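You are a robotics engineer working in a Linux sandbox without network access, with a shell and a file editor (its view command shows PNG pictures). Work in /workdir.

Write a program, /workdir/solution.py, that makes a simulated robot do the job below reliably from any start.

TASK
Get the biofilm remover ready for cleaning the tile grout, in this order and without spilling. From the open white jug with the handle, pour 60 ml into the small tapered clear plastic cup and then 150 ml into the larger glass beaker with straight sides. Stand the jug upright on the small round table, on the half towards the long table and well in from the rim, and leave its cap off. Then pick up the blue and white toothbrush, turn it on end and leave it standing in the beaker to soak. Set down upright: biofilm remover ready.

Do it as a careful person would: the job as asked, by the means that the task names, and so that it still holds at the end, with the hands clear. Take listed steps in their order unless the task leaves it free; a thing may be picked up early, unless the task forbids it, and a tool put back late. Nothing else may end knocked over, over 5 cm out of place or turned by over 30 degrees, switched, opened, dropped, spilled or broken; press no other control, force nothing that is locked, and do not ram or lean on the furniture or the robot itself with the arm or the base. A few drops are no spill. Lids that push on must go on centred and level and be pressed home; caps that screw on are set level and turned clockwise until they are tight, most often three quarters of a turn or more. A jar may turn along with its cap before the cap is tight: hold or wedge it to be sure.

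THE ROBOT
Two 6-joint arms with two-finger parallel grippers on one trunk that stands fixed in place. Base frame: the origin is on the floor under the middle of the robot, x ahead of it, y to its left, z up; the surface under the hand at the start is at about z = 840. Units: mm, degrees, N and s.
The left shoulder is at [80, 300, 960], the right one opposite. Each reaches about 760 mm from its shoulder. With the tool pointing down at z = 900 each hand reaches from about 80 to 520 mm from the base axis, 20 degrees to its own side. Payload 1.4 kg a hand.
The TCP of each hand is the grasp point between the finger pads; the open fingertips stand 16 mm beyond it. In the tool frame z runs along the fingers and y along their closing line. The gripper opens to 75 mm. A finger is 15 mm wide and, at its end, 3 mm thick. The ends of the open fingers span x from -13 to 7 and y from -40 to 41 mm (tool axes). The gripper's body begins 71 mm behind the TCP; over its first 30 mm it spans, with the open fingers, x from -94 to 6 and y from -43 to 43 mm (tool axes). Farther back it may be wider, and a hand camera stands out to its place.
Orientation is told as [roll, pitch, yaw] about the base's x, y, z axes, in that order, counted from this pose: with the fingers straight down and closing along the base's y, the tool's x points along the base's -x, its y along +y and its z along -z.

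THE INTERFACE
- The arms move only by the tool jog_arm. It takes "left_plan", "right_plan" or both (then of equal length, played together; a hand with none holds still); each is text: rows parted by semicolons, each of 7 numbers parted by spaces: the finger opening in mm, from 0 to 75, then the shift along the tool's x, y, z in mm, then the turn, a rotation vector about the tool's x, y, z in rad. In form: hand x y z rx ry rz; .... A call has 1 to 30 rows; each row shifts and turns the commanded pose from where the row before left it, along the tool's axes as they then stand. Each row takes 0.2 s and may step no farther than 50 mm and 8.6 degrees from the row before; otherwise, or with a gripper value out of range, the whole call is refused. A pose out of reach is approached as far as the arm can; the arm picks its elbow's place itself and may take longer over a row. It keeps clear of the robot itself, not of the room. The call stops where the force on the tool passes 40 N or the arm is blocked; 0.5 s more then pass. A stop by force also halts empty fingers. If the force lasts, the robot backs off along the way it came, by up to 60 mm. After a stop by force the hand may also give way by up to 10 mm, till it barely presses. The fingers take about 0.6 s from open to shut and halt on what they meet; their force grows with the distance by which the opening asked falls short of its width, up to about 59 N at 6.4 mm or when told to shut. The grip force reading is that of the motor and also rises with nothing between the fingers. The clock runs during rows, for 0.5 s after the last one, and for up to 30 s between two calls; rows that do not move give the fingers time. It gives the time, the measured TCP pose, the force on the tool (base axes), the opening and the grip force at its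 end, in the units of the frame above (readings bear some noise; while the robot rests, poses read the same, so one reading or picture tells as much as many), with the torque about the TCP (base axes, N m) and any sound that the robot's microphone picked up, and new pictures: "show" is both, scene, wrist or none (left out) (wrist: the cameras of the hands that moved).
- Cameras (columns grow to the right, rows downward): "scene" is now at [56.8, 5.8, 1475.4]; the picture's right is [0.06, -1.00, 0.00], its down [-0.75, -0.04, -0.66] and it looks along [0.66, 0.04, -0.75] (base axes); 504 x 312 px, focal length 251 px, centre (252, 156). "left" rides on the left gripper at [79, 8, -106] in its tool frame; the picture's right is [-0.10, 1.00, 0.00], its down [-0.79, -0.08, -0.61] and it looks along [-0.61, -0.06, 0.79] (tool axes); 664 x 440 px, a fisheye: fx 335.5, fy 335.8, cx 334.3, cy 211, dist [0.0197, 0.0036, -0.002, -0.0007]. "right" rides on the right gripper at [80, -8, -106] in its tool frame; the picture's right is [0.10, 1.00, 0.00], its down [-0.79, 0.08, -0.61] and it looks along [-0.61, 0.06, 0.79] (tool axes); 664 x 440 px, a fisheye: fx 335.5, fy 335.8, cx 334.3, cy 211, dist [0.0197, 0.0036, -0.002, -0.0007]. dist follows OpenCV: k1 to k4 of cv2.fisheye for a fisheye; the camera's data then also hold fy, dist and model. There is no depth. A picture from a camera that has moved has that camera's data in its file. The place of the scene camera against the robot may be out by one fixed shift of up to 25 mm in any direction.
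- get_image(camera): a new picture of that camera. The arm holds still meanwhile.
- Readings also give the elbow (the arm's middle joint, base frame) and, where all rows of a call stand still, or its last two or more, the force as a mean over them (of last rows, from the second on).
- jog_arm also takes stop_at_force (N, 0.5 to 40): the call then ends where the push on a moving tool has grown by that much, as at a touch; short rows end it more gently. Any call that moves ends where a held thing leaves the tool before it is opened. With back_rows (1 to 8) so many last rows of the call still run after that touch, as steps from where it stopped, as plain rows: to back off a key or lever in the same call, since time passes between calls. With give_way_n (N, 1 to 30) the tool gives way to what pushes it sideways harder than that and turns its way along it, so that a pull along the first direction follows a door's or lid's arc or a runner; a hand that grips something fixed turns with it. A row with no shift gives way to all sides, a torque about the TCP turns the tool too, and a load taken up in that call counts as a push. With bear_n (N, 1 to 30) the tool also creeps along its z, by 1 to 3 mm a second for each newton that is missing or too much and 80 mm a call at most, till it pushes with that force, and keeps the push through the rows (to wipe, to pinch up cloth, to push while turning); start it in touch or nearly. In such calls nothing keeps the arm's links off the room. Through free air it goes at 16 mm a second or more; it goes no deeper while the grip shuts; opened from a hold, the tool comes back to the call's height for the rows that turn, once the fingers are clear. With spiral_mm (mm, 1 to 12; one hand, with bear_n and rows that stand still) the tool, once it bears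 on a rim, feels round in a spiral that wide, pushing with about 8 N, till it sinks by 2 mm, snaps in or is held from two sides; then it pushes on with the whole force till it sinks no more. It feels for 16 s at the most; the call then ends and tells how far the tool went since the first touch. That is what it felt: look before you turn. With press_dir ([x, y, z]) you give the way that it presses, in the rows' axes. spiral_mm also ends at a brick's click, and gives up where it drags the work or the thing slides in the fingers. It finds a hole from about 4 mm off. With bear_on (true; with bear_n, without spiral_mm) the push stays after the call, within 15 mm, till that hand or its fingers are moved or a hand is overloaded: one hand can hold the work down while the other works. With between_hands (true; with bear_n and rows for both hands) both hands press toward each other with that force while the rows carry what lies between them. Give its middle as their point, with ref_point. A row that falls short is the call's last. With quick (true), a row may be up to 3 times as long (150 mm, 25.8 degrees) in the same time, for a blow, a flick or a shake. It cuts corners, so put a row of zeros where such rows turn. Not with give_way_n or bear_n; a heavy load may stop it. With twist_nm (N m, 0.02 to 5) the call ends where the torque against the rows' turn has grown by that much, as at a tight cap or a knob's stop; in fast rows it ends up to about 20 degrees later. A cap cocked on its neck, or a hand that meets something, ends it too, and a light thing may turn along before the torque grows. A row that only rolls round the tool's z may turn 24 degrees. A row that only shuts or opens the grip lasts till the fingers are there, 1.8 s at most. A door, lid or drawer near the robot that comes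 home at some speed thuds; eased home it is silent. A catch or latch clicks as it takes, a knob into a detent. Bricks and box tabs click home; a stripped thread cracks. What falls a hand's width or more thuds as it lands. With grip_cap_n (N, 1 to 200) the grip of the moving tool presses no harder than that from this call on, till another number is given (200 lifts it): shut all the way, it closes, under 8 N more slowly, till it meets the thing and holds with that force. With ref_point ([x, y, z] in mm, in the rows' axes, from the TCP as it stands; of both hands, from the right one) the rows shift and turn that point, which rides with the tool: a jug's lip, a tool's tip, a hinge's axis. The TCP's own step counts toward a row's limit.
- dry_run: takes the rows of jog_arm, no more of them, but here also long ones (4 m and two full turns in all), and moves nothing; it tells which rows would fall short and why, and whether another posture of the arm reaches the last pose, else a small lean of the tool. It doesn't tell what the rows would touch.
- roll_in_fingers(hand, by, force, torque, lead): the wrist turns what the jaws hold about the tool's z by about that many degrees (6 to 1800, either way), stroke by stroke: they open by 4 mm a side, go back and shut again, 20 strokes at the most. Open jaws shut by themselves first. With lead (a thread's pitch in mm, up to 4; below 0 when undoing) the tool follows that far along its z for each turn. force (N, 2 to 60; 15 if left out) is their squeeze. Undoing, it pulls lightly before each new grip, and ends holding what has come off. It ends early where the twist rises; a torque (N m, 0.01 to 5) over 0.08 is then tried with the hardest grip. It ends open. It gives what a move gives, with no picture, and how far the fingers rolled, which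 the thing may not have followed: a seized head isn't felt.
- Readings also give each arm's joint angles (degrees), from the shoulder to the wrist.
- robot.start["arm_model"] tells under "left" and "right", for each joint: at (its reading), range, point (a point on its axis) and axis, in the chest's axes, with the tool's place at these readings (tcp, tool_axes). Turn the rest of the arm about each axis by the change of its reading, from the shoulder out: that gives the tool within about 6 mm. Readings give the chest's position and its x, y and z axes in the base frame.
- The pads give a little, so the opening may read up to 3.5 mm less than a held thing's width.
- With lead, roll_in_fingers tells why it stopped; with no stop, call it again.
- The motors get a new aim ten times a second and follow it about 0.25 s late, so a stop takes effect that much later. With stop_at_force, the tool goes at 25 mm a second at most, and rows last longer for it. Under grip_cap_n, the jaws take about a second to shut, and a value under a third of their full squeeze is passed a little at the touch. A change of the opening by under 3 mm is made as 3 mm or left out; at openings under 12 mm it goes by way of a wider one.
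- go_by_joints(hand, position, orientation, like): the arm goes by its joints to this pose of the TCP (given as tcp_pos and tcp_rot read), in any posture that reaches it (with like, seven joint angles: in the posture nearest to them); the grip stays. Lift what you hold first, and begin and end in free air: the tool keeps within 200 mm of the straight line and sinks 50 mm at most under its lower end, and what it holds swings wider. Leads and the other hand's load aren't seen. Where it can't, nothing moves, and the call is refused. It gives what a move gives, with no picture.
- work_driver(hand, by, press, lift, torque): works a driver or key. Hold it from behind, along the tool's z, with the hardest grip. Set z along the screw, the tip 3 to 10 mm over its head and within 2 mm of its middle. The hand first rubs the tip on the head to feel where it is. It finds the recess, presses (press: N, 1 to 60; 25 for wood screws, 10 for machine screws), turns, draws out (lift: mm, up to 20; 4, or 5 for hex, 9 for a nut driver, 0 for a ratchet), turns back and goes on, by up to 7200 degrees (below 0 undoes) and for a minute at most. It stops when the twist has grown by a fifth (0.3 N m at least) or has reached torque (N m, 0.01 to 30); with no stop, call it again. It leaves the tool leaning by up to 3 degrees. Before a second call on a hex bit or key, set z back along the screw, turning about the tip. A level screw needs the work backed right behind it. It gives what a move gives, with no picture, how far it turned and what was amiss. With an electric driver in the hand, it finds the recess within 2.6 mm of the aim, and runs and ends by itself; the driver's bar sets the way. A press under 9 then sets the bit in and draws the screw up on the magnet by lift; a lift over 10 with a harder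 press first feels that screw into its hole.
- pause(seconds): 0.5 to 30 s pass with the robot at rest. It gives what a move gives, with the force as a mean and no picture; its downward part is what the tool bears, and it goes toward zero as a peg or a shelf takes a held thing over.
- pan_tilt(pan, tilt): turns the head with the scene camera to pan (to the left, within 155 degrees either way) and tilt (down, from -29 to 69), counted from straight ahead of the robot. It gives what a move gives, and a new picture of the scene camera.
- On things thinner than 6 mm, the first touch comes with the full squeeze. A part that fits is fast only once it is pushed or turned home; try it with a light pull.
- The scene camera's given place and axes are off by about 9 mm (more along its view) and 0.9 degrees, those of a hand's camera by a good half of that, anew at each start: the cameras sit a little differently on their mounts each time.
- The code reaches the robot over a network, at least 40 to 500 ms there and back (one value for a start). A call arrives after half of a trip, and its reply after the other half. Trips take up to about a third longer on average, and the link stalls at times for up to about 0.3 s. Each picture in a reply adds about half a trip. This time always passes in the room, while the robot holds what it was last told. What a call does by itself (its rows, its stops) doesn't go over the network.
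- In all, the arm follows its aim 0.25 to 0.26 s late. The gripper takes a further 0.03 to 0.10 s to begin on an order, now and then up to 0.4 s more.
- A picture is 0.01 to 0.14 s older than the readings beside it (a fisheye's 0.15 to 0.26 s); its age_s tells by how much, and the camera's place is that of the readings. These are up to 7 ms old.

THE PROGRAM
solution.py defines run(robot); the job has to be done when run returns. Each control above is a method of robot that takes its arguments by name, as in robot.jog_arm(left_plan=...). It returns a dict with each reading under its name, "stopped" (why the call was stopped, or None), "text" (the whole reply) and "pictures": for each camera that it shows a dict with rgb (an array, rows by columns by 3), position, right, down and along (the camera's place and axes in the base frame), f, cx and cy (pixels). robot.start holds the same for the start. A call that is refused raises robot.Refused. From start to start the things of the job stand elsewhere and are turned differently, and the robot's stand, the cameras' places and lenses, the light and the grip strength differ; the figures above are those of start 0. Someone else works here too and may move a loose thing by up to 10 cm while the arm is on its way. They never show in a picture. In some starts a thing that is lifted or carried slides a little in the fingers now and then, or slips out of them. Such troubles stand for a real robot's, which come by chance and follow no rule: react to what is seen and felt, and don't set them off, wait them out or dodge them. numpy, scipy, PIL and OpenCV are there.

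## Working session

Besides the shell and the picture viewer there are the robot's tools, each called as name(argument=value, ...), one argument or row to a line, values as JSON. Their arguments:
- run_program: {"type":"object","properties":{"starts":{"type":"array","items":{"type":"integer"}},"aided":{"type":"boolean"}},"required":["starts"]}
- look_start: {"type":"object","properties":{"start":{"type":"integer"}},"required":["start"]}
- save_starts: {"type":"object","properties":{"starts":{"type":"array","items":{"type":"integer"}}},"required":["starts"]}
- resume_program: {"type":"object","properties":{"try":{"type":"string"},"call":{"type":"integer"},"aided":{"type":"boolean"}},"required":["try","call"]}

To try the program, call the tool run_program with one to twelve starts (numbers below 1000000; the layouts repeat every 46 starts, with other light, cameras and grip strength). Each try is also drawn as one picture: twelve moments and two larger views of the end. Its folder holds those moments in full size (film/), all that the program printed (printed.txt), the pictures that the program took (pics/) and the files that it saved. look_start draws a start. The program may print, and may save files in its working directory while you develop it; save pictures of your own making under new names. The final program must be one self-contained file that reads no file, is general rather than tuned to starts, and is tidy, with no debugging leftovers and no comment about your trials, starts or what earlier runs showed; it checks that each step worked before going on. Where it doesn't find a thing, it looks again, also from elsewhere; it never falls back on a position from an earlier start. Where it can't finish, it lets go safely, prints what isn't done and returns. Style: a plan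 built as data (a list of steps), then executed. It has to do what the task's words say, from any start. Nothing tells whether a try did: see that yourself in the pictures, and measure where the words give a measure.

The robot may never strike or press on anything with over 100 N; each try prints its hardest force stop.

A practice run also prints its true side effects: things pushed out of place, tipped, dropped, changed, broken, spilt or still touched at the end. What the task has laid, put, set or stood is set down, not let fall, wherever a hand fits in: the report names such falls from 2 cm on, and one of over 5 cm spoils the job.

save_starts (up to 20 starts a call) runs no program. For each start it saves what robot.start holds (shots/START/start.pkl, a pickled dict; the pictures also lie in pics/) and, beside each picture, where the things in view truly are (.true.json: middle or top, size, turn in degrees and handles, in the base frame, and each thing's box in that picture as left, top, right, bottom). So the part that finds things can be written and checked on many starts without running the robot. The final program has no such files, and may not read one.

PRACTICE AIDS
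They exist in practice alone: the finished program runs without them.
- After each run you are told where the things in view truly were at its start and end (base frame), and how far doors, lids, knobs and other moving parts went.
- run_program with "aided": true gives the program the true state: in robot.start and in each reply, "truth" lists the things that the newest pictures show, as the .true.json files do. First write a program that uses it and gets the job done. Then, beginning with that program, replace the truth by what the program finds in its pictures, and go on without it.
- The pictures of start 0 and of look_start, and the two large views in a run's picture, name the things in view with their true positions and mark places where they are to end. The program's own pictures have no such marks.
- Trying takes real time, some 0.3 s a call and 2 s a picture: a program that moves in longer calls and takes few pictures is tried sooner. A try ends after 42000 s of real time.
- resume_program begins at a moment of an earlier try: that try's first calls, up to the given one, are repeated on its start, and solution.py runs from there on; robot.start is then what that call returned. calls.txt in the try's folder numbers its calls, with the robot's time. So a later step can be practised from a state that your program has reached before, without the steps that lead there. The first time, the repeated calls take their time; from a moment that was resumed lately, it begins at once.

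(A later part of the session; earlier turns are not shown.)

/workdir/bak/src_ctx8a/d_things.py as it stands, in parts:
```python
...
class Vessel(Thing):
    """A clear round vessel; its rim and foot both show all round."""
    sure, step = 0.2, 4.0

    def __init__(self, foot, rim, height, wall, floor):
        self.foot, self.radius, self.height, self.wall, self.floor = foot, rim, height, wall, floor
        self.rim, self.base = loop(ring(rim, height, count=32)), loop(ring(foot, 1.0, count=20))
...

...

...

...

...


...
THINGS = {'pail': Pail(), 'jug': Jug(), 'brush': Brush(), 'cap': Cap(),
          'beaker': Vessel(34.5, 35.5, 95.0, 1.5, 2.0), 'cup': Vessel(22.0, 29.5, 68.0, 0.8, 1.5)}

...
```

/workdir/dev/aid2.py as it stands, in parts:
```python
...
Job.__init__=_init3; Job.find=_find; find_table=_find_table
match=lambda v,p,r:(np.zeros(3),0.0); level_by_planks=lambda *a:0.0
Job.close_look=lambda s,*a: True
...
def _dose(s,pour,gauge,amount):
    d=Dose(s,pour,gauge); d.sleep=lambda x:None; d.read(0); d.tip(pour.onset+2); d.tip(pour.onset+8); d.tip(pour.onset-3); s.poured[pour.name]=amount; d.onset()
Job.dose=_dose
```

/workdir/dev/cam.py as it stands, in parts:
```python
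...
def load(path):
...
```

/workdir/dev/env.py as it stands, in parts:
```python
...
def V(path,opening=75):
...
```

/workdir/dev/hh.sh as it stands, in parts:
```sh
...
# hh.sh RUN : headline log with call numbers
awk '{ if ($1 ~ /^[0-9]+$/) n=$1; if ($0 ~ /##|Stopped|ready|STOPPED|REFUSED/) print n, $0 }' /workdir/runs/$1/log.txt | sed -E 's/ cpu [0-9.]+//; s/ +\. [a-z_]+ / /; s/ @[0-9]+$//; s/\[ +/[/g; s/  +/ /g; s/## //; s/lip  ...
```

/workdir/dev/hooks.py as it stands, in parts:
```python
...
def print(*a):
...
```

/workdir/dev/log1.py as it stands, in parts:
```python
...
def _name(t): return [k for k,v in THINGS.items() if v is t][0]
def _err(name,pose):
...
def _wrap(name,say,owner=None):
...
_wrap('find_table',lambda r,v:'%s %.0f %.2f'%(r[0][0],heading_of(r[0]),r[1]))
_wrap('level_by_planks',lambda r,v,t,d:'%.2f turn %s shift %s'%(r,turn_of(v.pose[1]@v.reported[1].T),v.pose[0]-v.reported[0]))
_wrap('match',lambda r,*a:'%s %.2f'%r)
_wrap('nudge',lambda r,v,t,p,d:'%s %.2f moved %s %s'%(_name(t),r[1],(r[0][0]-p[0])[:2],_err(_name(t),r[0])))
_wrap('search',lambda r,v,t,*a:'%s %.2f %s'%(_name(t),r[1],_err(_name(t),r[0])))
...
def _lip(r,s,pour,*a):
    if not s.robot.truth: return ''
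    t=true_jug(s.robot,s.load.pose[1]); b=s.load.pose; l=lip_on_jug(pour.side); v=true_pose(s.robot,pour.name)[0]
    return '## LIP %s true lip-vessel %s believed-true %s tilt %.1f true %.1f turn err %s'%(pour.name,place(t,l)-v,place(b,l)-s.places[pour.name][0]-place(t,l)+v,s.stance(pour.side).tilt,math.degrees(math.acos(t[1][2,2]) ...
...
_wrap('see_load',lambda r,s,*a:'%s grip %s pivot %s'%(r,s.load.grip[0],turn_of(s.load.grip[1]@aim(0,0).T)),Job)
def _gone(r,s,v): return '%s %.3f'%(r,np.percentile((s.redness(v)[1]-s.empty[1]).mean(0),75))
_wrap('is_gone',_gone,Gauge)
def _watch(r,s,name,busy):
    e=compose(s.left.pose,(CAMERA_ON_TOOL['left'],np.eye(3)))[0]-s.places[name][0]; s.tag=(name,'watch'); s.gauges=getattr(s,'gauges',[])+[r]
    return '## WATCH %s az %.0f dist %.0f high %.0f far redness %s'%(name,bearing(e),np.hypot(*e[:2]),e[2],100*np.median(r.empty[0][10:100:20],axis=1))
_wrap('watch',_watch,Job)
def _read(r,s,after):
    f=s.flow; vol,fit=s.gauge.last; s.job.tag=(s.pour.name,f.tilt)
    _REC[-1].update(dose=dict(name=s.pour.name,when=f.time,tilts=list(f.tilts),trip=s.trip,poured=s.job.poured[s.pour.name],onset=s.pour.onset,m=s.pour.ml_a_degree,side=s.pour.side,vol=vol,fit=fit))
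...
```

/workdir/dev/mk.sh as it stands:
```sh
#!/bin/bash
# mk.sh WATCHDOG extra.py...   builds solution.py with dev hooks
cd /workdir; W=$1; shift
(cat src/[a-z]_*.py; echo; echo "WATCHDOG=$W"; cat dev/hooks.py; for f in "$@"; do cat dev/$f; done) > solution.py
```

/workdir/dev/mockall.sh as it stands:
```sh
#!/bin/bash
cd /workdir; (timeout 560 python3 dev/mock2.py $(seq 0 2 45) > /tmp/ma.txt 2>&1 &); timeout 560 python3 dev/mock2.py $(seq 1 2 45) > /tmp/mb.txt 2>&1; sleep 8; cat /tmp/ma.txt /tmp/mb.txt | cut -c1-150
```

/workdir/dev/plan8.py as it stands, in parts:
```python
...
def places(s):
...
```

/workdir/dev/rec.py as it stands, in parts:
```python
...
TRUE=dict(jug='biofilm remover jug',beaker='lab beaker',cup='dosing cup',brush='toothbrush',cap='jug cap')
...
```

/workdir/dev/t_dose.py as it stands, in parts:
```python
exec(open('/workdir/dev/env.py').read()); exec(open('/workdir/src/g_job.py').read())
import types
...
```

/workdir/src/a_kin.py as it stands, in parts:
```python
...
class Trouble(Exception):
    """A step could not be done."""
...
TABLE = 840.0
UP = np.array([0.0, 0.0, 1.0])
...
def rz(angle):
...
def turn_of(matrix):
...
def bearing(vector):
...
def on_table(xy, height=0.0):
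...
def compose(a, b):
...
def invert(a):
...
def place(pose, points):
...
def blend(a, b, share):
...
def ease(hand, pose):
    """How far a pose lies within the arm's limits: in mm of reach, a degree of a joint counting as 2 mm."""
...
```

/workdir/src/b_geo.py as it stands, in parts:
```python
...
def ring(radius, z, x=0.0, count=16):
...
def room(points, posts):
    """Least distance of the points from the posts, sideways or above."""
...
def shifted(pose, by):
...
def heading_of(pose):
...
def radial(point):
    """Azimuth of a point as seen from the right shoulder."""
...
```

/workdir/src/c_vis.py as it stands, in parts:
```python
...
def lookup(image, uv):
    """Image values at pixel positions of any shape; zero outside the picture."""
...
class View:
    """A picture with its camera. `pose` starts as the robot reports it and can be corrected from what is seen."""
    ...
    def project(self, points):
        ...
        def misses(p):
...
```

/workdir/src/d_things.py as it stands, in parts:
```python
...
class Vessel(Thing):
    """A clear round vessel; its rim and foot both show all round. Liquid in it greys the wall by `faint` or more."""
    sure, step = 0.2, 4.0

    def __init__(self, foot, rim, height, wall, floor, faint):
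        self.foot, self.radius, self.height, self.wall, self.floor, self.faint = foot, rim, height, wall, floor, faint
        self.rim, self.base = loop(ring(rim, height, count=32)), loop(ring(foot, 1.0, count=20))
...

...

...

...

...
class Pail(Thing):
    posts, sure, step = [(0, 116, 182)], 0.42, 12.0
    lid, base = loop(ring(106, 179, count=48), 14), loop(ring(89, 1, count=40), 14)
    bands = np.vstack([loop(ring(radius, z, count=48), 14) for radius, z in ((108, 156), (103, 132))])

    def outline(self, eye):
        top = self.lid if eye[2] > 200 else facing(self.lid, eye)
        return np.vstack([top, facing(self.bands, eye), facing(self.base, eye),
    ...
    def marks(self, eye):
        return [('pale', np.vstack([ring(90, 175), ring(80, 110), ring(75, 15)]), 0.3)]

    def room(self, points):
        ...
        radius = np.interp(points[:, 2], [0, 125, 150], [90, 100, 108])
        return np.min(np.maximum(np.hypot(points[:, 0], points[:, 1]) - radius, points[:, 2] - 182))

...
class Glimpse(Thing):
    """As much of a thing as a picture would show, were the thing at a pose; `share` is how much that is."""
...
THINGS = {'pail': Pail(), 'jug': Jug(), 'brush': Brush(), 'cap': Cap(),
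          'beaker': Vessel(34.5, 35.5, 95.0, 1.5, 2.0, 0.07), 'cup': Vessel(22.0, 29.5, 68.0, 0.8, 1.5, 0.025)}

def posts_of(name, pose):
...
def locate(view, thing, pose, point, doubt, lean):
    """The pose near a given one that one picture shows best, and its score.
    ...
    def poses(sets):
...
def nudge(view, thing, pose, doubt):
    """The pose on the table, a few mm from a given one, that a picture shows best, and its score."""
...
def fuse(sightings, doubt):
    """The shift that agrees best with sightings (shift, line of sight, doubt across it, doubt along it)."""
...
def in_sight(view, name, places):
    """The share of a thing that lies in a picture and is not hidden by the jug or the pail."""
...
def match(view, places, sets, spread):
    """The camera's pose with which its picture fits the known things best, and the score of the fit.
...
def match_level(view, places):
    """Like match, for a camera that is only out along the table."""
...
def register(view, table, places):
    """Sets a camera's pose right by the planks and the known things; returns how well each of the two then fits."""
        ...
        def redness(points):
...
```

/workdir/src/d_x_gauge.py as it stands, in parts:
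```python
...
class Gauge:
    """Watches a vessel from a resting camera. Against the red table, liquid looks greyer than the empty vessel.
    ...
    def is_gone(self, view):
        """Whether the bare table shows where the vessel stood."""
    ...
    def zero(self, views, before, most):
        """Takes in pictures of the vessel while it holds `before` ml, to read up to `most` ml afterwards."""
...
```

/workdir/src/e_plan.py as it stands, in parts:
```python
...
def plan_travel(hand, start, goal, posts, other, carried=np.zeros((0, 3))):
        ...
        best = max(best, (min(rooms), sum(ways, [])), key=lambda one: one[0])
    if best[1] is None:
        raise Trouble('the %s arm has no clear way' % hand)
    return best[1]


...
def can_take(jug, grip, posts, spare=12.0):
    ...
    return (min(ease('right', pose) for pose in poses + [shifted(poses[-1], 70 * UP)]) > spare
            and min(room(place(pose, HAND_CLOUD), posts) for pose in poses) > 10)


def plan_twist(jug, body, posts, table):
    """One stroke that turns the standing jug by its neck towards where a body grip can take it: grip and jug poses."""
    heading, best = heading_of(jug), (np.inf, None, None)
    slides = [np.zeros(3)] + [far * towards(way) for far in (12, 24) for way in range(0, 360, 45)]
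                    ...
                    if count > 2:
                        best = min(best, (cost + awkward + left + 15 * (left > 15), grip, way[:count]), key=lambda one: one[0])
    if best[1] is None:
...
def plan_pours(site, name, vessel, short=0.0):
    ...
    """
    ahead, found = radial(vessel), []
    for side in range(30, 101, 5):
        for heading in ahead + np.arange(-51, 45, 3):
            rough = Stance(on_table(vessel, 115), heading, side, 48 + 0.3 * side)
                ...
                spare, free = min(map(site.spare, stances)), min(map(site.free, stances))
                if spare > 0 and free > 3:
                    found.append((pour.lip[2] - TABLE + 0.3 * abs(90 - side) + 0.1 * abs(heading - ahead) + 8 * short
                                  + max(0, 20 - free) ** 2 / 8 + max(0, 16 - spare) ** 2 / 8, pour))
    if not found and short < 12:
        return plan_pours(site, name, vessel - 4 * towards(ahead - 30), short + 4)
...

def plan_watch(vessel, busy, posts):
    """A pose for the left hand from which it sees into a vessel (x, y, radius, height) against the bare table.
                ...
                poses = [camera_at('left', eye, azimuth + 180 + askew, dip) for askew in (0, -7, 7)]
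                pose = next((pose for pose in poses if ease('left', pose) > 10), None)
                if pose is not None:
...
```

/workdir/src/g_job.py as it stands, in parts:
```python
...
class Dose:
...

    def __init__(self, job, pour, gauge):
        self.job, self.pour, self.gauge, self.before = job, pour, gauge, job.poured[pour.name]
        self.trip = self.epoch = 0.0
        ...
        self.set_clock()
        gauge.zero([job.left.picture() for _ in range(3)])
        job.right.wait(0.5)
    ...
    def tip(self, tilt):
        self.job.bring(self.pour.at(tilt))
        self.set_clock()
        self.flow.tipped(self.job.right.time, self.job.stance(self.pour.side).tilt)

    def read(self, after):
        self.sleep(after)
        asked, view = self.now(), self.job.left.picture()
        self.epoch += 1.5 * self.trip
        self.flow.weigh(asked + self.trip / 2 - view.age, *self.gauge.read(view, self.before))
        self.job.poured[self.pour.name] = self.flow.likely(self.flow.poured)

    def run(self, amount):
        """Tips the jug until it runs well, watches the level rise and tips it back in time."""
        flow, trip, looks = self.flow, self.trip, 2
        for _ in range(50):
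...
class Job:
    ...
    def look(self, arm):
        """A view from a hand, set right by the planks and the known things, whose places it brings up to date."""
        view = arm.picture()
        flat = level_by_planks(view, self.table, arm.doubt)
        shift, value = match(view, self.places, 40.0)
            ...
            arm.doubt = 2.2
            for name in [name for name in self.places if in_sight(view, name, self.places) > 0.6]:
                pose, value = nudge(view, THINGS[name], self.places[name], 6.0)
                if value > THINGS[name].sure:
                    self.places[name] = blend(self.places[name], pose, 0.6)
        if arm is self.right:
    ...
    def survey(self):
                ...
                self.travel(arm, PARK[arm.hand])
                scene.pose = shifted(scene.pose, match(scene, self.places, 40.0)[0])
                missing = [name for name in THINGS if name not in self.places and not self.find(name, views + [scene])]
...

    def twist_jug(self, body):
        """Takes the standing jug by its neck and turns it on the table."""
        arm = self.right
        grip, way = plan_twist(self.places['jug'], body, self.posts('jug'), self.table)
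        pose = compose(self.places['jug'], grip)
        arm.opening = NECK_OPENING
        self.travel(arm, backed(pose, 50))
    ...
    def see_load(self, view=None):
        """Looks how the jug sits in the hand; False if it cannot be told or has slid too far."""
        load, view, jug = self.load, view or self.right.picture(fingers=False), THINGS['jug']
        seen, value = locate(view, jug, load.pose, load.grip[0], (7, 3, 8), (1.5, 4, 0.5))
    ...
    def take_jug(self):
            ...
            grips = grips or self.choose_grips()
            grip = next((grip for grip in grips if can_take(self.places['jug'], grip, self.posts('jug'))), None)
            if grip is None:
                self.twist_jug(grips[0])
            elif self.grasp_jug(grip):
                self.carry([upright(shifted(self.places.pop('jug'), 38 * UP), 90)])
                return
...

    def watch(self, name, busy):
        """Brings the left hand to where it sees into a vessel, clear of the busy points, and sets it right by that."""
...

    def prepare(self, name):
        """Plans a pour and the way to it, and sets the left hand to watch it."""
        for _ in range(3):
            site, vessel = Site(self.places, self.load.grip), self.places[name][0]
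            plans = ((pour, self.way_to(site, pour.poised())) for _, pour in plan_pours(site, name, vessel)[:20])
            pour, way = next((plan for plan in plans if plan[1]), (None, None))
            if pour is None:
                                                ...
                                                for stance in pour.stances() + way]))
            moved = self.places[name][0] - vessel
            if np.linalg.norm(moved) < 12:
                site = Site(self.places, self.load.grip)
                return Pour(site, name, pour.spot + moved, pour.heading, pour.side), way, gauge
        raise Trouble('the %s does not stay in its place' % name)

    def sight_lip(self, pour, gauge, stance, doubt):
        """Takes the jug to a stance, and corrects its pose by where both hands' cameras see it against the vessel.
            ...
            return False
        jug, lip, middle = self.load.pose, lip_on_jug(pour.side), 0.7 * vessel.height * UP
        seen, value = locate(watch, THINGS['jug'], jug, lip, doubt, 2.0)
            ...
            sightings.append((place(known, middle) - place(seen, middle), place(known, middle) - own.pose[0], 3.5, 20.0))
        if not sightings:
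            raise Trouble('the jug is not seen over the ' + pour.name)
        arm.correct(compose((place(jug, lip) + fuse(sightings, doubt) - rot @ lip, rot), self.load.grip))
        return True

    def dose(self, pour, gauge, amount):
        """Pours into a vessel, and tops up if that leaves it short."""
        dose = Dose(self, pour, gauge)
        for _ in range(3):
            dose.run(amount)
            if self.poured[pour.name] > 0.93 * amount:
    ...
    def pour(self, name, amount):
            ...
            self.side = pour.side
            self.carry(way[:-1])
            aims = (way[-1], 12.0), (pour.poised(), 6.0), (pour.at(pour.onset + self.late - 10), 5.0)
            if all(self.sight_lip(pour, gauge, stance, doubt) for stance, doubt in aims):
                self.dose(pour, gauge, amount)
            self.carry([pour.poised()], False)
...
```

View /workdir/dev/g.png

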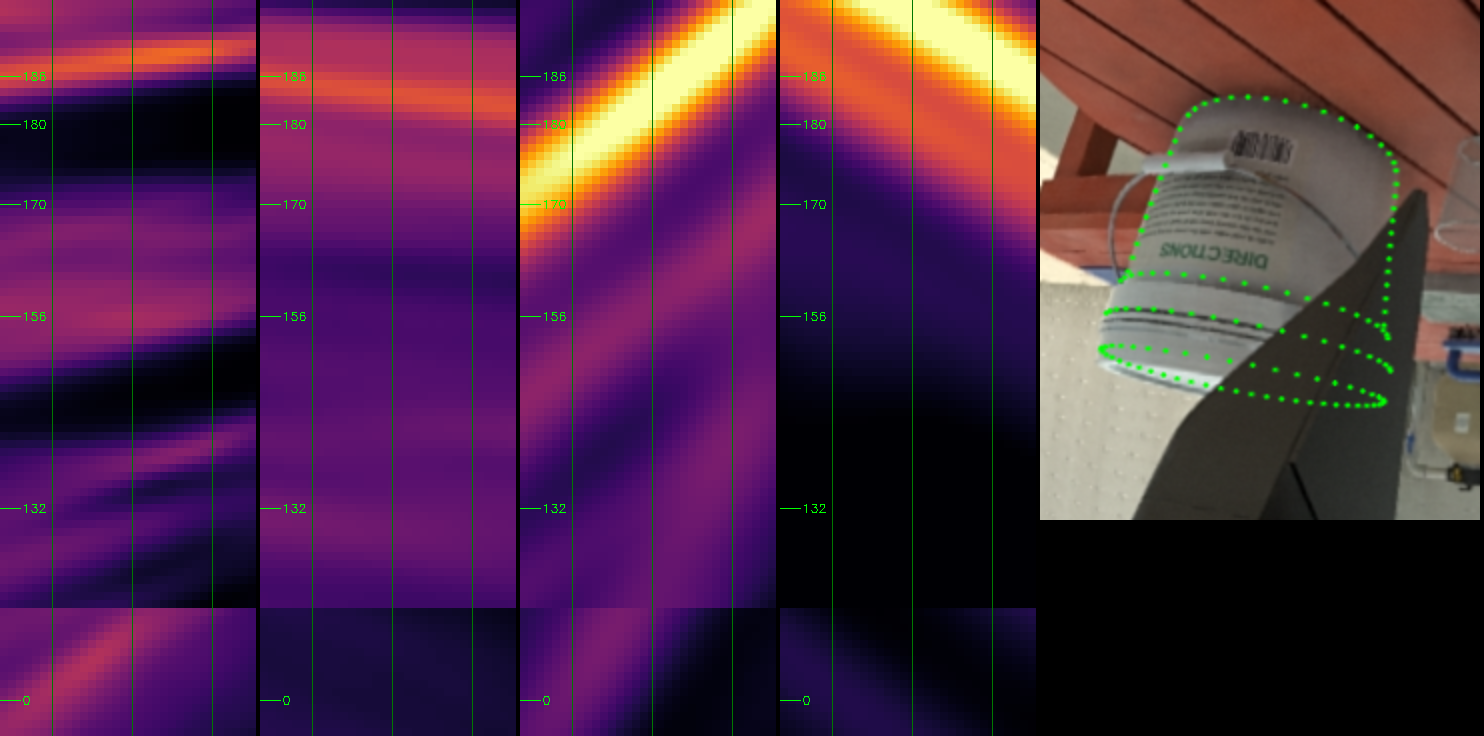

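```bash
cd /workdir && cat > /tmp/sub.py <<'E'
def sub(path,a,b,n=1):
    path='/workdir/'+path; s=open(path).read(); assert s.count(a)>=1,(path,a); open(path,'w').write(s.replace(a,b) if n==0 else s.replace(a,b,n))
def span(path,a,b,new):
    path='/workdir/'+path; s=open(path).read(); i=s.index(a); j=s.index(b,i); open(path,'w').write(s[:i]+new+s[j:])
E
python3 - <<'E'
exec(open('/tmp/sub.py').read())
D='src/d_things.py'; G='src/g_job.py'; P='src/e_plan.py'
sub(D,'[(0, 116, 182)]','[(0, 116, 190)]'); sub(D,'ring(106, 179, count=48)','ring(106, 188.5, count=48)')
sub(D,'((108, 156), (103, 132))','((106, 156), (102, 137))'); sub(D,'points[:, 2] - 182','points[:, 2] - 190')
sub(D,"top = self.lid if eye[2] > 200","top = self.lid if eye[2] > 210")
sub(D,"ring(90, 175)","ring(90, 182)")
sub(D,'''    """A clear round vessel; its rim and foot both show all round. Liquid in it greys the wall by `faint` or more."""''','''    """A clear round vessel; its rim and foot both show all round."""''')
sub(D,'''wall, floor, faint):
        self.foot, self.radius, self.height, self.wall, self.floor, self.faint = foot, rim, height, wall, floor, faint''','''wall, floor):
        self.foot, self.radius, self.height, self.wall, self.floor = foot, rim, height, wall, floor''')
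sub(D,'1.5, 2.0, 0.07)','1.5, 2.0)'); sub(D,'0.8, 1.5, 0.025)','0.8, 1.5)')
span(G,'        view = arm.picture()\n        flat = level_by','            for name in [name for name in self.places if in_sight','''        arm.correct(blend(arm.pose, shifted(arm.read, arm.offset * [1, 1, 0]), 0.5))
        view = arm.picture()
        flat, value = register(view, self.table, self.places)
        arm.learn(view)
        if flat and value > 0.6:
''')
sub(G,'''                if value > THINGS[name].sure:
                    self.places[name] = blend''','''                if value > THINGS[name].sure and np.linalg.norm(pose[0] - self.places[name][0]) < 18:
                    self.places[name] = blend''')
sub(G,'scene.pose = shifted(scene.pose, match(scene, self.places, 40.0)[0])','scene.pose = match_level(scene, self.places)[0]')
span(G,'    def watch(self, name, busy):','    def prepare(self','''    def misses(self, view, name, least):
        """Whether a picture that should show a vessel in its place does not."""
        glimpse = Glimpse(view, THINGS[name], self.places[name])
        return (glimpse.share > 0.4 and in_sight(view, name, self.places) > 0.6
                and nudge(view, glimpse, self.places[name], 5.0)[1] < least)

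    def find_vessels(self, names):
        """Looks from higher up, and from two sides, for vessels that have left their places."""
        target = self.places[names[0]][0] + 30 * UP
        views = [self.look_at(self.left, target, azimuth, 340, 38) for azimuth in (-25, -55)]
        for name in names:
            if not (self.find(name, views, 125) or self.find(name, views)):
                raise Trouble('the %s was not found again' % name)

    def watch(self, name, busy):
        """Brings the left hand to where it sees into a vessel, clear of the busy points, and sets it right by that."""
        arm, vessel, other = self.left, THINGS[name], 'cup' if name == 'beaker' else 'beaker'
        for least, other_least in ((0.25, 0.13), (0.22, -1.0), (0.18, -1.0), (0.18, -1.0)):
            self.travel(arm, plan_watch(posts_of(name, self.places[name])[0], busy, self.posts(), arm.as_read))
            arm.wait(0.6)
            view = self.look(arm)
            known = self.places[name]
            missed = [one for one, bar in ((name, least), (other, other_least)) if self.misses(view, one, bar)]
            if missed:
                self.find_vessels(missed)
            elif Glimpse(view, vessel, known).share > 0.9 and lookup(view.open, view.project(known[0])) > 0.5:
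                seen = locate(view, vessel, known, vessel.height / 2 * UP, 3.0, 0.5)[0]
                view.pose = compose(compose(known, invert(seen)), view.pose)
                arm.correct(compose(view.pose, invert(arm.mount)))
                return Gauge(view, vessel, known)
        raise Trouble('the left hand does not get to see into the ' + name)

''')
sub(G,'''            moved = self.places[name][0] - vessel
            if np.linalg.norm(moved) < 12:
                site = Site(self.places, self.load.grip)
                return Pour(site, name, pour.spot + moved, pour.heading, pour.side), way, gauge
''','''            if max(np.linalg.norm(self.places[one][0] - known[one][0]) for one in ('cup', 'beaker')) < 12:
                site, spot = Site(self.places, self.load.grip), pour.spot + self.places[name][0] - known[name][0]
                return Pour(site, name, spot, pour.heading, pour.side), way, gauge
''')
sub(G,'''            site, vessel = Site(self.places, self.load.grip), self.places[name][0]
            plans = ((pour, self.way_to(site, pour.poised())) for _, pour in plan_pours(site, name, vessel)[:20])
''','''            site, known = Site(self.places, self.load.grip), dict(self.places)
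            plans = ((pour, self.way_to(site, pour.poised())) for _, pour in plan_pours(site, name, known[name][0])[:20])
''')
span(G,'    def sight_lip(self','        jug, lip, middle =','''    def aim_lip(self, pour, gauge, way):
        """Brings the jug's lip over a vessel in stages, each set right by sight; False if the vessel has left its place."""
        self.carry(way[:-1])
        last = pour.at(pour.onset + self.late - 10)
        for stance, doubt in ((way[-1], 12.0), (pour.poised(), 6.0), (last, 5.0)):
            self.bring(stance)
            own, watch = self.right.picture(0.2, fingers=False), self.left.picture(0.0)
            if not self.see_load(own):
                raise Trouble('the jug does not sit well in the hand')
            if gauge.is_gone(watch):
                return False
            if not self.sight_lip(pour, own, watch, doubt) and stance is not last:
                raise Trouble('the jug is not seen over the ' + pour.name)
        return True

    def sight_lip(self, pour, own, watch, doubt):
        """Corrects the jug's pose by where both hands' cameras see it against the vessel; False if neither does."""
        arm, vessel, known, sightings = self.right, THINGS[pour.name], self.places[pour.name], []
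''')
sub(G,'''        if not sightings:
            raise Trouble('the jug is not seen over the ' + pour.name)
        arm.correct(compose((place(jug, lip) + fuse(sightings, doubt) - rot @ lip, rot), self.load.grip))
        return True
''','''        arm.correct(compose((place(jug, lip) + fuse(sightings, doubt) - rot @ lip, rot), self.load.grip))
        return bool(sightings)
''')
sub(G,'''            self.carry(way[:-1])
            aims = (way[-1], 12.0), (pour.poised(), 6.0), (pour.at(pour.onset + self.late - 10), 5.0)
            if all(self.sight_lip(pour, gauge, stance, doubt) for stance, doubt in aims):
''','''            if self.aim_lip(pour, gauge, way):
''')
sub(G,'self.right.picture(fingers=False), THINGS','self.right.picture(0.2, fingers=False), THINGS')
# dose
sub(G,'def __init__(self, job, pour, gauge):\n        self.job, self.pour, self.gauge, self.before = job, pour, gauge, job.poured[pour.name]','def __init__(self, job, pour, gauge, amount):\n        self.job, self.pour, self.gauge, self.amount, self.before = job, pour, gauge, amount, job.poured[pour.name]')
sub(G,'gauge.zero([job.left.picture() for _ in range(3)])','gauge.zero([job.left.picture(0.0) for _ in range(3)], self.before, 1.25 * amount + 20)')
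sub(G,'''        self.job.bring(self.pour.at(tilt))
        self.set_clock()
        self.flow.tipped(self.job.right.time, self.job.stance(self.pour.side).tilt)
''','''        """Tips the jug. A lip that stays high tells that the hand rests on something, so the pour goes on higher up."""
        goal = self.pour.at(tilt)
        self.job.bring(goal)
        self.set_clock()
        stance = self.job.stance(self.pour.side)
        self.flow.tipped(self.job.right.time, stance.tilt)
        if stance.lip[2] > goal.lip[2] + 14:
            self.pour.lip = self.pour.lip + 10 * UP
''')
sub(G,'asked, view = self.now(), self.job.left.picture()','asked, view = self.now(), self.job.left.picture(0.0)')
sub(G,'*self.gauge.read(view, self.before))','self.gauge.volumes, self.gauge.read(view))')
sub(G,'''    def run(self, amount):''','''    def run(self):''')
sub(G,'flow, trip, looks = self.flow, self.trip, 2','flow, trip, amount, looks = self.flow, self.trip, self.amount, 2')
sub(G,'dose = Dose(self, pour, gauge)','dose = Dose(self, pour, gauge, amount)'); sub(G,'dose.run(amount)','dose.run()')
sub(P,'def plan_watch(vessel, busy, posts):','def plan_watch(vessel, busy, posts, as_read):')
sub(P,"if ease('left', pose) > 10), None)","if ease('left', as_read(pose)) > 12), None)")
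# dev
sub('dev/log1.py',"""_wrap('level_by_planks',lambda r,v,t,d:'%.2f turn %s shift %s'%(r,turn_of(v.pose[1]@v.reported[1].T),v.pose[0]-v.reported[0]))
_wrap('match',lambda r,*a:'%s %.2f'%r)
""","""_vi=View.__init__
def _vi2(s,p): _vi(s,p); s.reported=s.pose
View.__init__=_vi2
_wrap('register',lambda r,v,t,d:'%.2f %.2f turn %s shift %s'%(*r,turn_of(v.pose[1]@v.reported[1].T),v.pose[0]-v.reported[0]))
_wrap('misses',lambda r,s,v,n,l:'%s %s'%(n,'## MISSED' if r else False),Job)
""")
sub('dev/log1.py',"_wrap('nudge',lambda r,v,t,p,d:'%s %.2f moved %s %s'%(_name(t),r[1],(r[0][0]-p[0])[:2],_err(_name(t),r[0])))","_wrap('nudge',lambda r,v,t,p,d:'glimpse %.2f'%r[1] if isinstance(t,Glimpse) else '%s %.2f moved %s %s'%(_name(t),r[1],(r[0][0]-p[0])[:2],_err(_name(t),r[0])))")
sub('dev/log1.py',"np.percentile((s.redness(v)[1]-s.empty[1]).mean(0),75))","np.percentile((s.redness(v,s.foot)-s.stood).mean(0),75))+' ## GONE'*bool(r)")
sub('dev/log1.py'," high %.0f far redness %s'%(name,bearing(e),np.hypot(*e[:2]),e[2],100*np.median(r.empty[0][10:100:20],axis=1))"," high %.0f'%(name,bearing(e),np.hypot(*e[:2]),e[2])")
sub('dev/log1.py',"vol,fit=s.gauge.last;","vol,fit=s.gauge.volumes,s.gauge.last;")
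sub('dev/log1.py',"    if not s.robot.truth: return ''\n    t=true_jug","    if not s.robot.truth: return '## LIP %s'%r\n    t=true_jug")
sub('dev/aid2.py',"match=lambda v,p,r:(np.zeros(3),0.0); level_by_planks=lambda *a:0.0","match_level=lambda v,p:(v.pose,0.0); register=lambda *a:(0.0,0.0); time.sleep=lambda x:None")
sub('dev/aid2.py',"Dose(s,pour,gauge)","Dose(s,pour,gauge,amount)")
E
python3 - <<'E'
exec(open('/workdir/dev/rec.py').read())
VS=pickle.load(open('/tmp/pailviews.pkl','rb')); out={}
for d,n,pic,pose,P,tag in VS:
    v=V(pic); v.pose=pose; w=rz(bearing(P['pail'][0]-pose[0]))
    for off in ([0,0,0],[9,9,0],[-9,-9,0]):
        p,s=nudge(v,THINGS['pail'],shifted(P['pail'],np.array(off)),6.0)
        out.setdefault(pic[-9:-4],[]).append(np.r_[((p[0]-P['pail'][0])@w)[:2],100*s])
for k,a in out.items(): a=np.array(a); print(k,len(a),'median',np.median(a,0),'|err| 50/80/95',np.percentile(np.hypot(a[:,0],a[:,1]),[50,80,95]))
E
```

```text
_left 90 median [ 1.7 -0.9 49.9] |err| 50/80/95 [ 4.8 10.1 16.3]
right 84 median [-0.7 -2.8 56.5] |err| 50/80/95 [ 3.7  7.6 10. ]
scene 39 median [ 0.5 -1.5 74.9] |err| 50/80/95 [2.2 3.6 4.6]
```

```bash
cd /workdir && python3 - <<'E'
exec(open('/tmp/sub.py').read())
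D='src/d_things.py'; G='src/g_job.py'; P='src/e_plan.py'
sub(G,"for name in [name for name in self.places if in_sight(view, name, self.places) > 0.6]:","for name in [name for name in self.places if name != 'pail' and in_sight(view, name, self.places) > 0.6]:")
sub(P,"for pose in poses) > 10)\n\n\ndef plan_twist","for pose in poses) > spare - 2)\n\n\ndef plan_twist")
sub(P,'''    """One stroke that turns the standing jug by its neck towards where a body grip can take it: grip and jug poses."""
    heading, best = heading_of(jug), (np.inf, None, None)''','''    """One stroke that turns the standing jug by its neck towards where a body grip can take it.

    It is given as a grip and the jug's poses; None if the neck is out of reach.
    """
    heading, best = heading_of(jug), (np.inf, None)''')
sub(P,"best = min(best, (cost + awkward + left + 15 * (left > 15), grip, way[:count]), key=lambda one: one[0])","best = min(best, (cost + awkward + left + 15 * (left > 15), (grip, way[:count])), key=lambda one: one[0])")
sub(P,'''    if best[1] is None:
        raise Trouble('the jug cannot be reached by its neck')
    return best[1:]
''','''    return best[1]
''')
sub(G,'''    def twist_jug(self, body):
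        """Takes the standing jug by its neck and turns it on the table."""
        arm = self.right
        grip, way = plan_twist(self.places['jug'], body, self.posts('jug'), self.table)
        pose = compose(self.places['jug'], grip)
''','''    def twist_jug(self, grip, way):
        """Takes the standing jug by its neck and turns it on the table."""
        arm, pose = self.right, compose(self.places['jug'], grip)
''')
sub(G,'''            grip = next((grip for grip in grips if can_take(self.places['jug'], grip, self.posts('jug'))), None)
            if grip is None:
                self.twist_jug(grips[0])
            elif self.grasp_jug(grip):
''','''            jug, posts = self.places['jug'], self.posts('jug')
            handy = [grip for grip in grips if can_take(jug, grip, posts)]
            stroke = None if handy else plan_twist(jug, grips[0], posts, self.table)
            handy += [grip for grip in BODY_GRIPS if can_take(jug, grip, posts, 3.0)]
            if stroke:
                self.twist_jug(*stroke)
            elif not handy:
                raise Trouble('the jug is out of reach')
            elif self.grasp_jug(handy[0]):
''')
E
cp -r src bak/src_ctx10a; dev/mk.sh 3000 aid2.py log1.py; dev/mockall.sh | sort -n | tr '\n' ';' | cut -c1-2500
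```

```text
0 OK Biofilm remo## END @12;1 OK Biofilm remo## END @14;2 OK Biofilm remo## END @12;3 OK Biofilm remo## END @11;4 OK Biofilm remo## END @12;5 OK Biofilm remo## END @13;6 OK Biofilm remo## END @10;7 OK Biofilm remo## END @14;8 OK Biofilm remo## END @12;9 OK Biofilm remo## END @12;10 OK Biofilm remo## END @13;11 OK Biofilm remo## END @8;12 OK Biofilm remo## END @12;13 OK Biofilm remo## END @11;14 OK Biofilm remo## END @15;15 OK Biofilm remo## END @14;16 OK Biofilm remo## END @19;17 OK Biofilm remo## END @16;18 OK Biofilm remo## END @12;19 OK Biofilm remo## END @15;20 OK Biofilm remo## END @12;21 OK Biofilm remo## END @16;22 OK Biofilm remo## END @18;23 OK Biofilm remo## END @14;24 OK Biofilm remo## END @14;25 OK Biofilm remo## END @14;26 OK Biofilm remo## END @13;27 OK Biofilm remo## END @13;28 OK Biofilm remo## END @13;29 OK Biofilm remo## END @12;30 OK Biofilm remo## END @11;31 OK Biofilm remo## END @18;32 OK Biofilm remo## END @15;33 OK Biofilm remo## END @11;34 OK Biofilm remo## END @19;35 OK Biofilm remo## END @14;36 OK Biofilm remo## END @15;37 OK Biofilm remo## END @14;38 OK Biofilm remo## END @15;39 OK Biofilm remo## END @11;40 OK Biofilm remo## END @14;41 OK Biofilm remo## END @10;42 OK Biofilm remo## END @15;43 OK Biofilm remo## END @17;44 OK Biofilm remo## END @15;45 OK Biofilm remo## END @16;
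```

```bash
cd /workdir && for s in $(seq 0 45); do echo -n "$s: "; grep -h "## PLAN\|TROUBLE" /tmp/mock$s/log.txt | sed -E 's/.*PLAN ([a-z])[a-z]+ side ([0-9]+) heading ([-0-9]+) lip z ([0-9]+).*/\1 s\2 z\4/; s/@.*//' | tr '\n' ' '; echo -n "| "; done; echo; grep -h "## WATCH cup" /tmp/mock*/log.txt | sed -E 's/.*az ([-0-9]+) dist ([0-9]+) high ([0-9]+).*/\1,\2,\3/' | tr '\n' ' '
```

```text
0: c s65 z102 b s90 z121 | 1: c s90 z94 b s90 z121 | 2: c s65 z102 b s90 z121 | 3: c s90 z94 b s90 z121 | 4: c s90 z94 b s90 z121 | 5: c s90 z94 b s90 z121 | 6: c s65 z103 b s90 z121 | 7: c s90 z94 b s90 z121 | 8: c s65 z113 b s90 z121 | 9: c s75 z119 b s90 z121 | 10: c s90 z94 b s90 z123 | 11: c s90 z94 b s90 z121 | 12: c s90 z94 b s90 z121 | 13: c s65 z102 b s90 z121 | 14: c s70 z103 b s90 z121 | 15: c s65 z102 b s90 z121 | 16: c s90 z94 b s90 z121 | 17: c s90 z94 b s90 z121 | 18: c s85 z94 b s90 z121 | 19: c s70 z98 b s90 z121 | 20: c s70 z103 b s90 z121 | 21: c s90 z94 b s90 z121 | 22: c s90 z94 b s90 z121 | 23: c s65 z102 b s90 z121 | 24: c s85 z94 b s90 z121 | 25: c s90 z94 b s90 z121 | 26: c s75 z130 b s90 z121 | 27: c s80 z126 b s90 z121 | 28: c s90 z94 b s90 z121 | 29: c s85 z94 b s90 z121 | 30: c s75 z133 b s90 z121 | 31: c s90 z94 b s90 z122 | 32: c s65 z102 b s90 z121 | 33: c s65 z103 b s90 z121 | 34: c s90 z162 b s90 z121 | 35: c s90 z94 b s90 z121 | 36: c s70 z123 b s90 z121 | 37: c s70 z96 b s90 z121 | 38: c s90 z94 b s90 z121 | 39: c s65 z102 b s90 z121 | 40: c s90 z94 b s90 z121 | 41: c s90 z94 b s90 z122 | 42: c s70 z109 b s90 z121 | 43: c s90 z94 b s90 z121 | 44: c s60 z108 b s90 z121 | 45: c s90 z94 b s90 z121 | 
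120,272,135 115,296,160 120,236,160 130,320,135 130,332,210 130,320,160 120,332,110 125,332,160 105,344,110 130,320,210 125,344,210 120,296,135 135,344,185 120,308,135 125,308,185 105,368,110 125,284,160 130,308,210 150,344,210 130,320,185 125,332,185 125,344,210 130,296,135 145,332,210 125,296,135 135,284,185 120,356,135 135,344,210 130,356,210 115,284,135 135,332,185 115,332,110 120,284,160 135,344,210 135,356,210 120,296,185 130,320,185 125,344,135 145,332,210 130,308,185 135,332,210 115,320,160 135,344,185 140,332,210 130,356,185 135,332,185 
```

```bash
cd /workdir && cat dev/lay.py | head -30; python3 - <<'E'
exec(open('/tmp/sub.py').read())
P='src/e_plan.py'
sub(P,'''    ahead, found = radial(vessel), []
    for side in range(30, 101, 5):''','''    ahead, found = radial(vessel), []
    others = [post for post in site.low if np.hypot(*(post[:2] - vessel[:2])) > 20]
    for side in range(30, 101, 5):''')
sub(P,'''                if spare > 0 and free > 3:
                    found.append((pour.lip[2] - TABLE + 0.3 * abs(90 - side) + 0.1 * abs(heading - ahead) + 8 * short
                                  + max(0, 20 - free) ** 2 / 8 + max(0, 16 - spare) ** 2 / 8, pour))''','''                if spare > 0 and free > 3:
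                    slack = min(room(place(stance.pose(), site.cloud), others) for stance in stances)
                    found.append((pour.lip[2] - TABLE + 0.3 * abs(90 - side) + 0.1 * abs(heading - ahead) + 8 * short
                                  + (max(0, 20 - free) ** 2 + max(0, 16 - spare) ** 2) / 8 + max(0, 28 - slack) ** 2 / 16, pour))''')
E
cat > dev/t_pl.py <<'E'
exec(open('/workdir/dev/rec.py').read())
def P_(st):
    th={}
    for c in ['scene','left','right']:
        for t in json.load(open(f'/workdir/shots/{st}/pics/000_{c}.true.json'))['things']: th.setdefault(t['name'],t)
    return {k:(on_table(th[n]['centre']),rz(th[n]['yaw']+180*(k=='jug'))) for k,n in {**TRUE,'pail':'tablet pail'}.items() if n in th}
if __name__=='__main__':
  for st in range(46):
    P=P_(st); best=None
    for gi,g in enumerate(BODY_GRIPS):
        site=Site(P,g); pl=plan_pours(site,'cup',P['cup'][0])
        if pl and (best is None or pl[0][0]-1.2*g[0][0]+.3*g[0][2]<best[0]): best=(pl[0][0]-1.2*g[0][0]+.3*g[0][2],gi,site,pl[0][1])
    _,gi,site,p=best; S=p.stances()[1:]
    print('%d: g%d s%d h%+d z%d free %d spare %d slack %d'%(st,gi,p.side,p.heading-radial(P['cup'][0]),p.lip[2]-TABLE,min(map(site.free,S)),min(map(site.spare,S)),min(room(place(s.pose(),site.cloud),posts_of('beaker',P['beaker'])) for s in S)),end=' | ' if st%3!=2 else '\n')
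E
python3 dev/t_pl.py
```

```text
import json,numpy as np
def layout(s):
    th={}
    for c in ['scene','left','right']:
        for t in json.load(open(f'/workdir/shots/{s}/pics/000_{c}.true.json'))['things']: th.setdefault(t['name'],t)
    B=np.array(th['lab beaker']['centre'][:2]); j=th['biofilm remover jug']
    return dict(beaker=B,cup=np.array(th['dosing cup']['centre'][:2]),jug=np.array(j['centre'][:2]),hd=(j['yaw']+360)%360-180,
      pail=B+[202,-236],centre=B+[10,-289],cap=B+[-27,-329],tb=np.array(th['toothbrush']['centre'][:2]),tby=th['toothbrush']['yaw'],all=th)
0: g0 s60 h-3 z108 free 18 spare 30 slack 25 | 1: g1 s90 h-24 z94 free 20 spare 53 slack 29 | Traceback (most recent call last):
  File "/workdir/dev/t_pl.py", line 11, in <module>
    site=Site(P,g); pl=plan_pours(site,'cup',P['cup'][0])
  File "<string>", line 1193, in __init__
KeyError: 'pail'
```

```bash
cd /workdir && sed -i "s/^    return {k:(on_table(th\[n\]\['centre'\])/    th.setdefault('tablet pail',dict(centre=np.array(th['lab beaker']['centre'])+[202,-236,0],yaw=0))\n&/" dev/t_pl.py && python3 dev/t_pl.py
```

```text
0: g0 s60 h-3 z108 free 18 spare 30 slack 25 | 1: g1 s90 h-24 z94 free 20 spare 53 slack 29 | 2: g1 s65 h-15 z102 free 8 spare 6 slack 13
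3: g0 s90 h-18 z94 free 18 spare 69 slack 31 | 4: g0 s90 h-27 z94 free 22 spare 70 slack 34 | 5: g1 s75 h-15 z94 free 19 spare 99 slack 26
6: g3 s65 h-15 z103 free 8 spare 6 slack 13 | 7: g0 s90 h-24 z94 free 23 spare 65 slack 29 | 8: g1 s65 h-21 z112 free 6 spare 5 slack 14
9: g3 s75 h-23 z118 free 5 spare 4 slack 13 | 10: g0 s90 h-9 z94 free 25 spare 47 slack 75 | 11: g0 s75 h-15 z94 free 18 spare 24 slack 23
12: g0 s80 h-24 z94 free 20 spare 64 slack 25 | 13: g1 s60 h-6 z108 free 20 spare 23 slack 19 | 14: g1 s65 h-12 z102 free 17 spare 40 slack 21
15: g1 s65 h-9 z102 free 20 spare 51 slack 21 | 16: g0 s75 h-6 z94 free 18 spare 97 slack 25 | 17: g0 s75 h-15 z94 free 16 spare 81 slack 23
18: g0 s80 h-27 z94 free 15 spare 57 slack 22 | 19: g1 s70 h-27 z98 free 8 spare 15 slack 14 | 20: g1 s65 h-21 z102 free 20 spare 35 slack 20
21: g0 s85 h-21 z94 free 19 spare 80 slack 23 | 22: g0 s80 h-15 z94 free 17 spare 86 slack 24 | 23: g0 s60 h-6 z108 free 15 spare 16 slack 25
24: g1 s85 h-24 z94 free 19 spare 77 slack 28 | 25: g0 s90 h-27 z94 free 31 spare 70 slack 42 | 26: g1 s75 h-27 z129 free 6 spare 11 slack 13
27: g3 s70 h-27 z100 free 12 spare 9 slack 13 | 28: g0 s80 h-27 z94 free 20 spare 57 slack 24 | 29: g1 s90 h-24 z94 free 21 spare 67 slack 26
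30: g3 s75 h-30 z132 free 8 spare 0 slack 14 | 31: g0 s90 h-27 z94 free 60 spare 57 slack 51 | 32: g1 s65 h-18 z102 free 19 spare 20 slack 18
33: g3 s65 h-21 z103 free 5 spare 5 slack 14 | 34: g3 s90 h-45 z161 free 7 spare 6 slack 15 | 35: g1 s80 h-24 z94 free 20 spare 86 slack 28
36: g1 s70 h-18 z123 free 15 spare 8 slack 13 | 37: g1 s65 h-15 z102 free 22 spare 25 slack 25 | 38: g0 s90 h-15 z94 free 20 spare 50 slack 29
39: g1 s65 h-21 z102 free 6 spare 4 slack 15 | 40: g0 s90 h-30 z94 free 22 spare 68 slack 25 | 41: g0 s80 h-24 z94 free 70 spare 65 slack 47
42: g1 s65 h-18 z102 free 16 spare 14 slack 15 | 43: g0 s90 h-15 z94 free 21 spare 63 slack 40 | 44: g3 s60 h-12 z108 free 16 spare 7 slack 13
45: g0 s90 h-36 z94 free 37 spare 53 slack 21 | 
```

```bash
cd /workdir && for d in runs/02[3-6]*; do echo $d $(tail -1 $d/log.txt | cut -c1-30) $(stat -c '%y' $d/start.pkl $d/log.txt | cut -c12-19); done; ls runs | cut -c1-3 | uniq -c | tr '\n' ' '; cat dev/after.py; dev/mk.sh 6000 log1.py; python3 -m py_compile solution.py
```

```text
runs/023_start33 ## END @56 17:06:51 17:07:48
runs/024_start0 139 get_image {'camera': 'righ 17:20:54 18:50:48
runs/024_start1 ## tilt 81 lip err [1.2 3.5 4. 17:21:24 18:49:14
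runs/024_start10 ## stir 0.247 t 109.2 @5399 17:20:53 18:50:52
runs/024_start12 ## tilt 73 lip err [-0.7 2. 17:20:30 18:49:06
runs/024_start13 131 get_image {'camera': 'righ 17:21:19 18:50:46
runs/024_start14 ## stir 0.230 t 119.6 @5326 17:21:24 18:50:11
runs/024_start15 ## stir 0.139 @5233 17:21:21 18:48:34
runs/024_start2 ## END @3471 17:20:54 18:18:46
runs/024_start3 ## END @116 17:20:51 17:22:47
runs/024_start5 ## stir 0.145 t 152.1 @5258 17:20:29 18:48:07
runs/024_start8 164 get_image {'camera': 'righ 17:20:30 18:49:40
runs/024_start9 ## END @241 17:20:30 17:24:32
runs/025_start12 ## END @925 20:39:18 20:54:44
runs/025_start19 ## END @550 20:39:45 20:48:55
runs/025_start2 ## END @636 20:39:19 20:49:55
runs/025_start26 ## END @729 20:39:21 20:51:30
runs/025_start31 ## END @1531 20:39:48 21:05:19
runs/025_start8 ## END @400 20:39:18 20:45:59
runs/026_start1 ## END @2441 21:35:23 22:16:05
runs/026_start12 ## END @1983 21:35:22 22:08:25
runs/026_start19 ## END @2930 21:35:49 22:24:39
runs/026_start26 ## END @3169 21:35:23 22:28:12
runs/026_start5 ## END @3149 21:35:22 22:27:51
runs/026_start8 ## END @723 21:35:49 21:47:52
      1 005       1 006       1 007       1 008       1 009       1 010       4 011       1 012       1 013       1 014       2 015       3 016       1 017       1 018       1 019       3 020       6 021       6 022       1 023      12 024       6 025       6 026 def _after(s):
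    for name in('cup',):
        for az,d,sl in((radial(s.places[name][0])+25,170,22),):
            try: s.tag=(name,'after'); s.look_at(s.right,s.places[name][0]+30*UP,az,d,sl)
            except Trouble as e: print('## no view',e)
    s.tag=None
PLAN.insert(5,('after',_after,()))
```

```bash
cd /workdir && python3 - <<'E'
import pickle,glob,numpy as np
for d in sorted(glob.glob('runs/024_*')+glob.glob('runs/026_*')):
    R=[r for r in pickle.load(open(d+'/rec.pkl','rb')) if 'time_s' in r and 'real' in r]
    t=np.array([[r['time_s'],r['real']] for r in R]); dt=np.diff(t,axis=0); rate=dt[:,1]/dt[:,0]; m=rate>15
    print(d,'sim %.0f real %.0f | slow: sim %.0f real %.0f rate %.0f | fast rate %.1f'%(*t[-1],*dt[m].sum(0),dt[m,1].sum()/max(dt[m,0].sum(),1e-9),dt[~m,1].sum()/dt[~m,0].sum()))
E
```

```text
runs/024_start0 sim 110 real 5085 | slow: sim 34 real 4852 rate 143 | fast rate 3.1
runs/024_start1 sim 136 real 5052 | slow: sim 32 real 4745 rate 148 | fast rate 3.0
runs/024_start10 sim 108 real 5046 | slow: sim 32 real 4817 rate 152 | fast rate 3.0
runs/024_start12 sim 97 real 4924 | slow: sim 33 real 4724 rate 142 | fast rate 3.2
runs/024_start13 sim 163 real 4976 | slow: sim 35 real 4623 rate 131 | fast rate 2.8
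runs/024_start14 sim 118 real 4946 | slow: sim 32 real 4677 rate 145 | fast rate 3.2
runs/024_start15 sim 150 real 5233 | slow: sim 42 real 4929 rate 117 | fast rate 2.8
runs/024_start2 sim 138 real 3471 | slow: sim 20 real 3194 rate 158 | fast rate 2.4
runs/024_start3 sim 56 real 114 | slow: sim 0 real 0 rate 0 | fast rate 2.0
runs/024_start5 sim 150 real 4809 | slow: sim 44 real 4534 rate 103 | fast rate 2.6
runs/024_start8 sim 146 real 5314 | slow: sim 33 real 4973 rate 150 | fast rate 3.0
runs/024_start9 sim 88 real 236 | slow: sim 2 real 59 rate 30 | fast rate 2.1
runs/026_start1 sim 334 real 2442 | slow: sim 21 real 1287 rate 62 | fast rate 3.7
runs/026_start12 sim 343 real 1983 | slow: sim 15 real 980 rate 64 | fast rate 3.1
runs/026_start19 sim 259 real 2930 | slow: sim 40 real 2309 rate 57 | fast rate 2.8
runs/026_start26 sim 419 real 3170 | slow: sim 42 real 2203 rate 52 | fast rate 2.6
runs/026_start5 sim 324 real 3149 | slow: sim 41 real 2287 rate 56 | fast rate 3.0
runs/026_start8 sim 277 real 724 | slow: sim 0 real 0 rate 0 | fast rate 2.6
```

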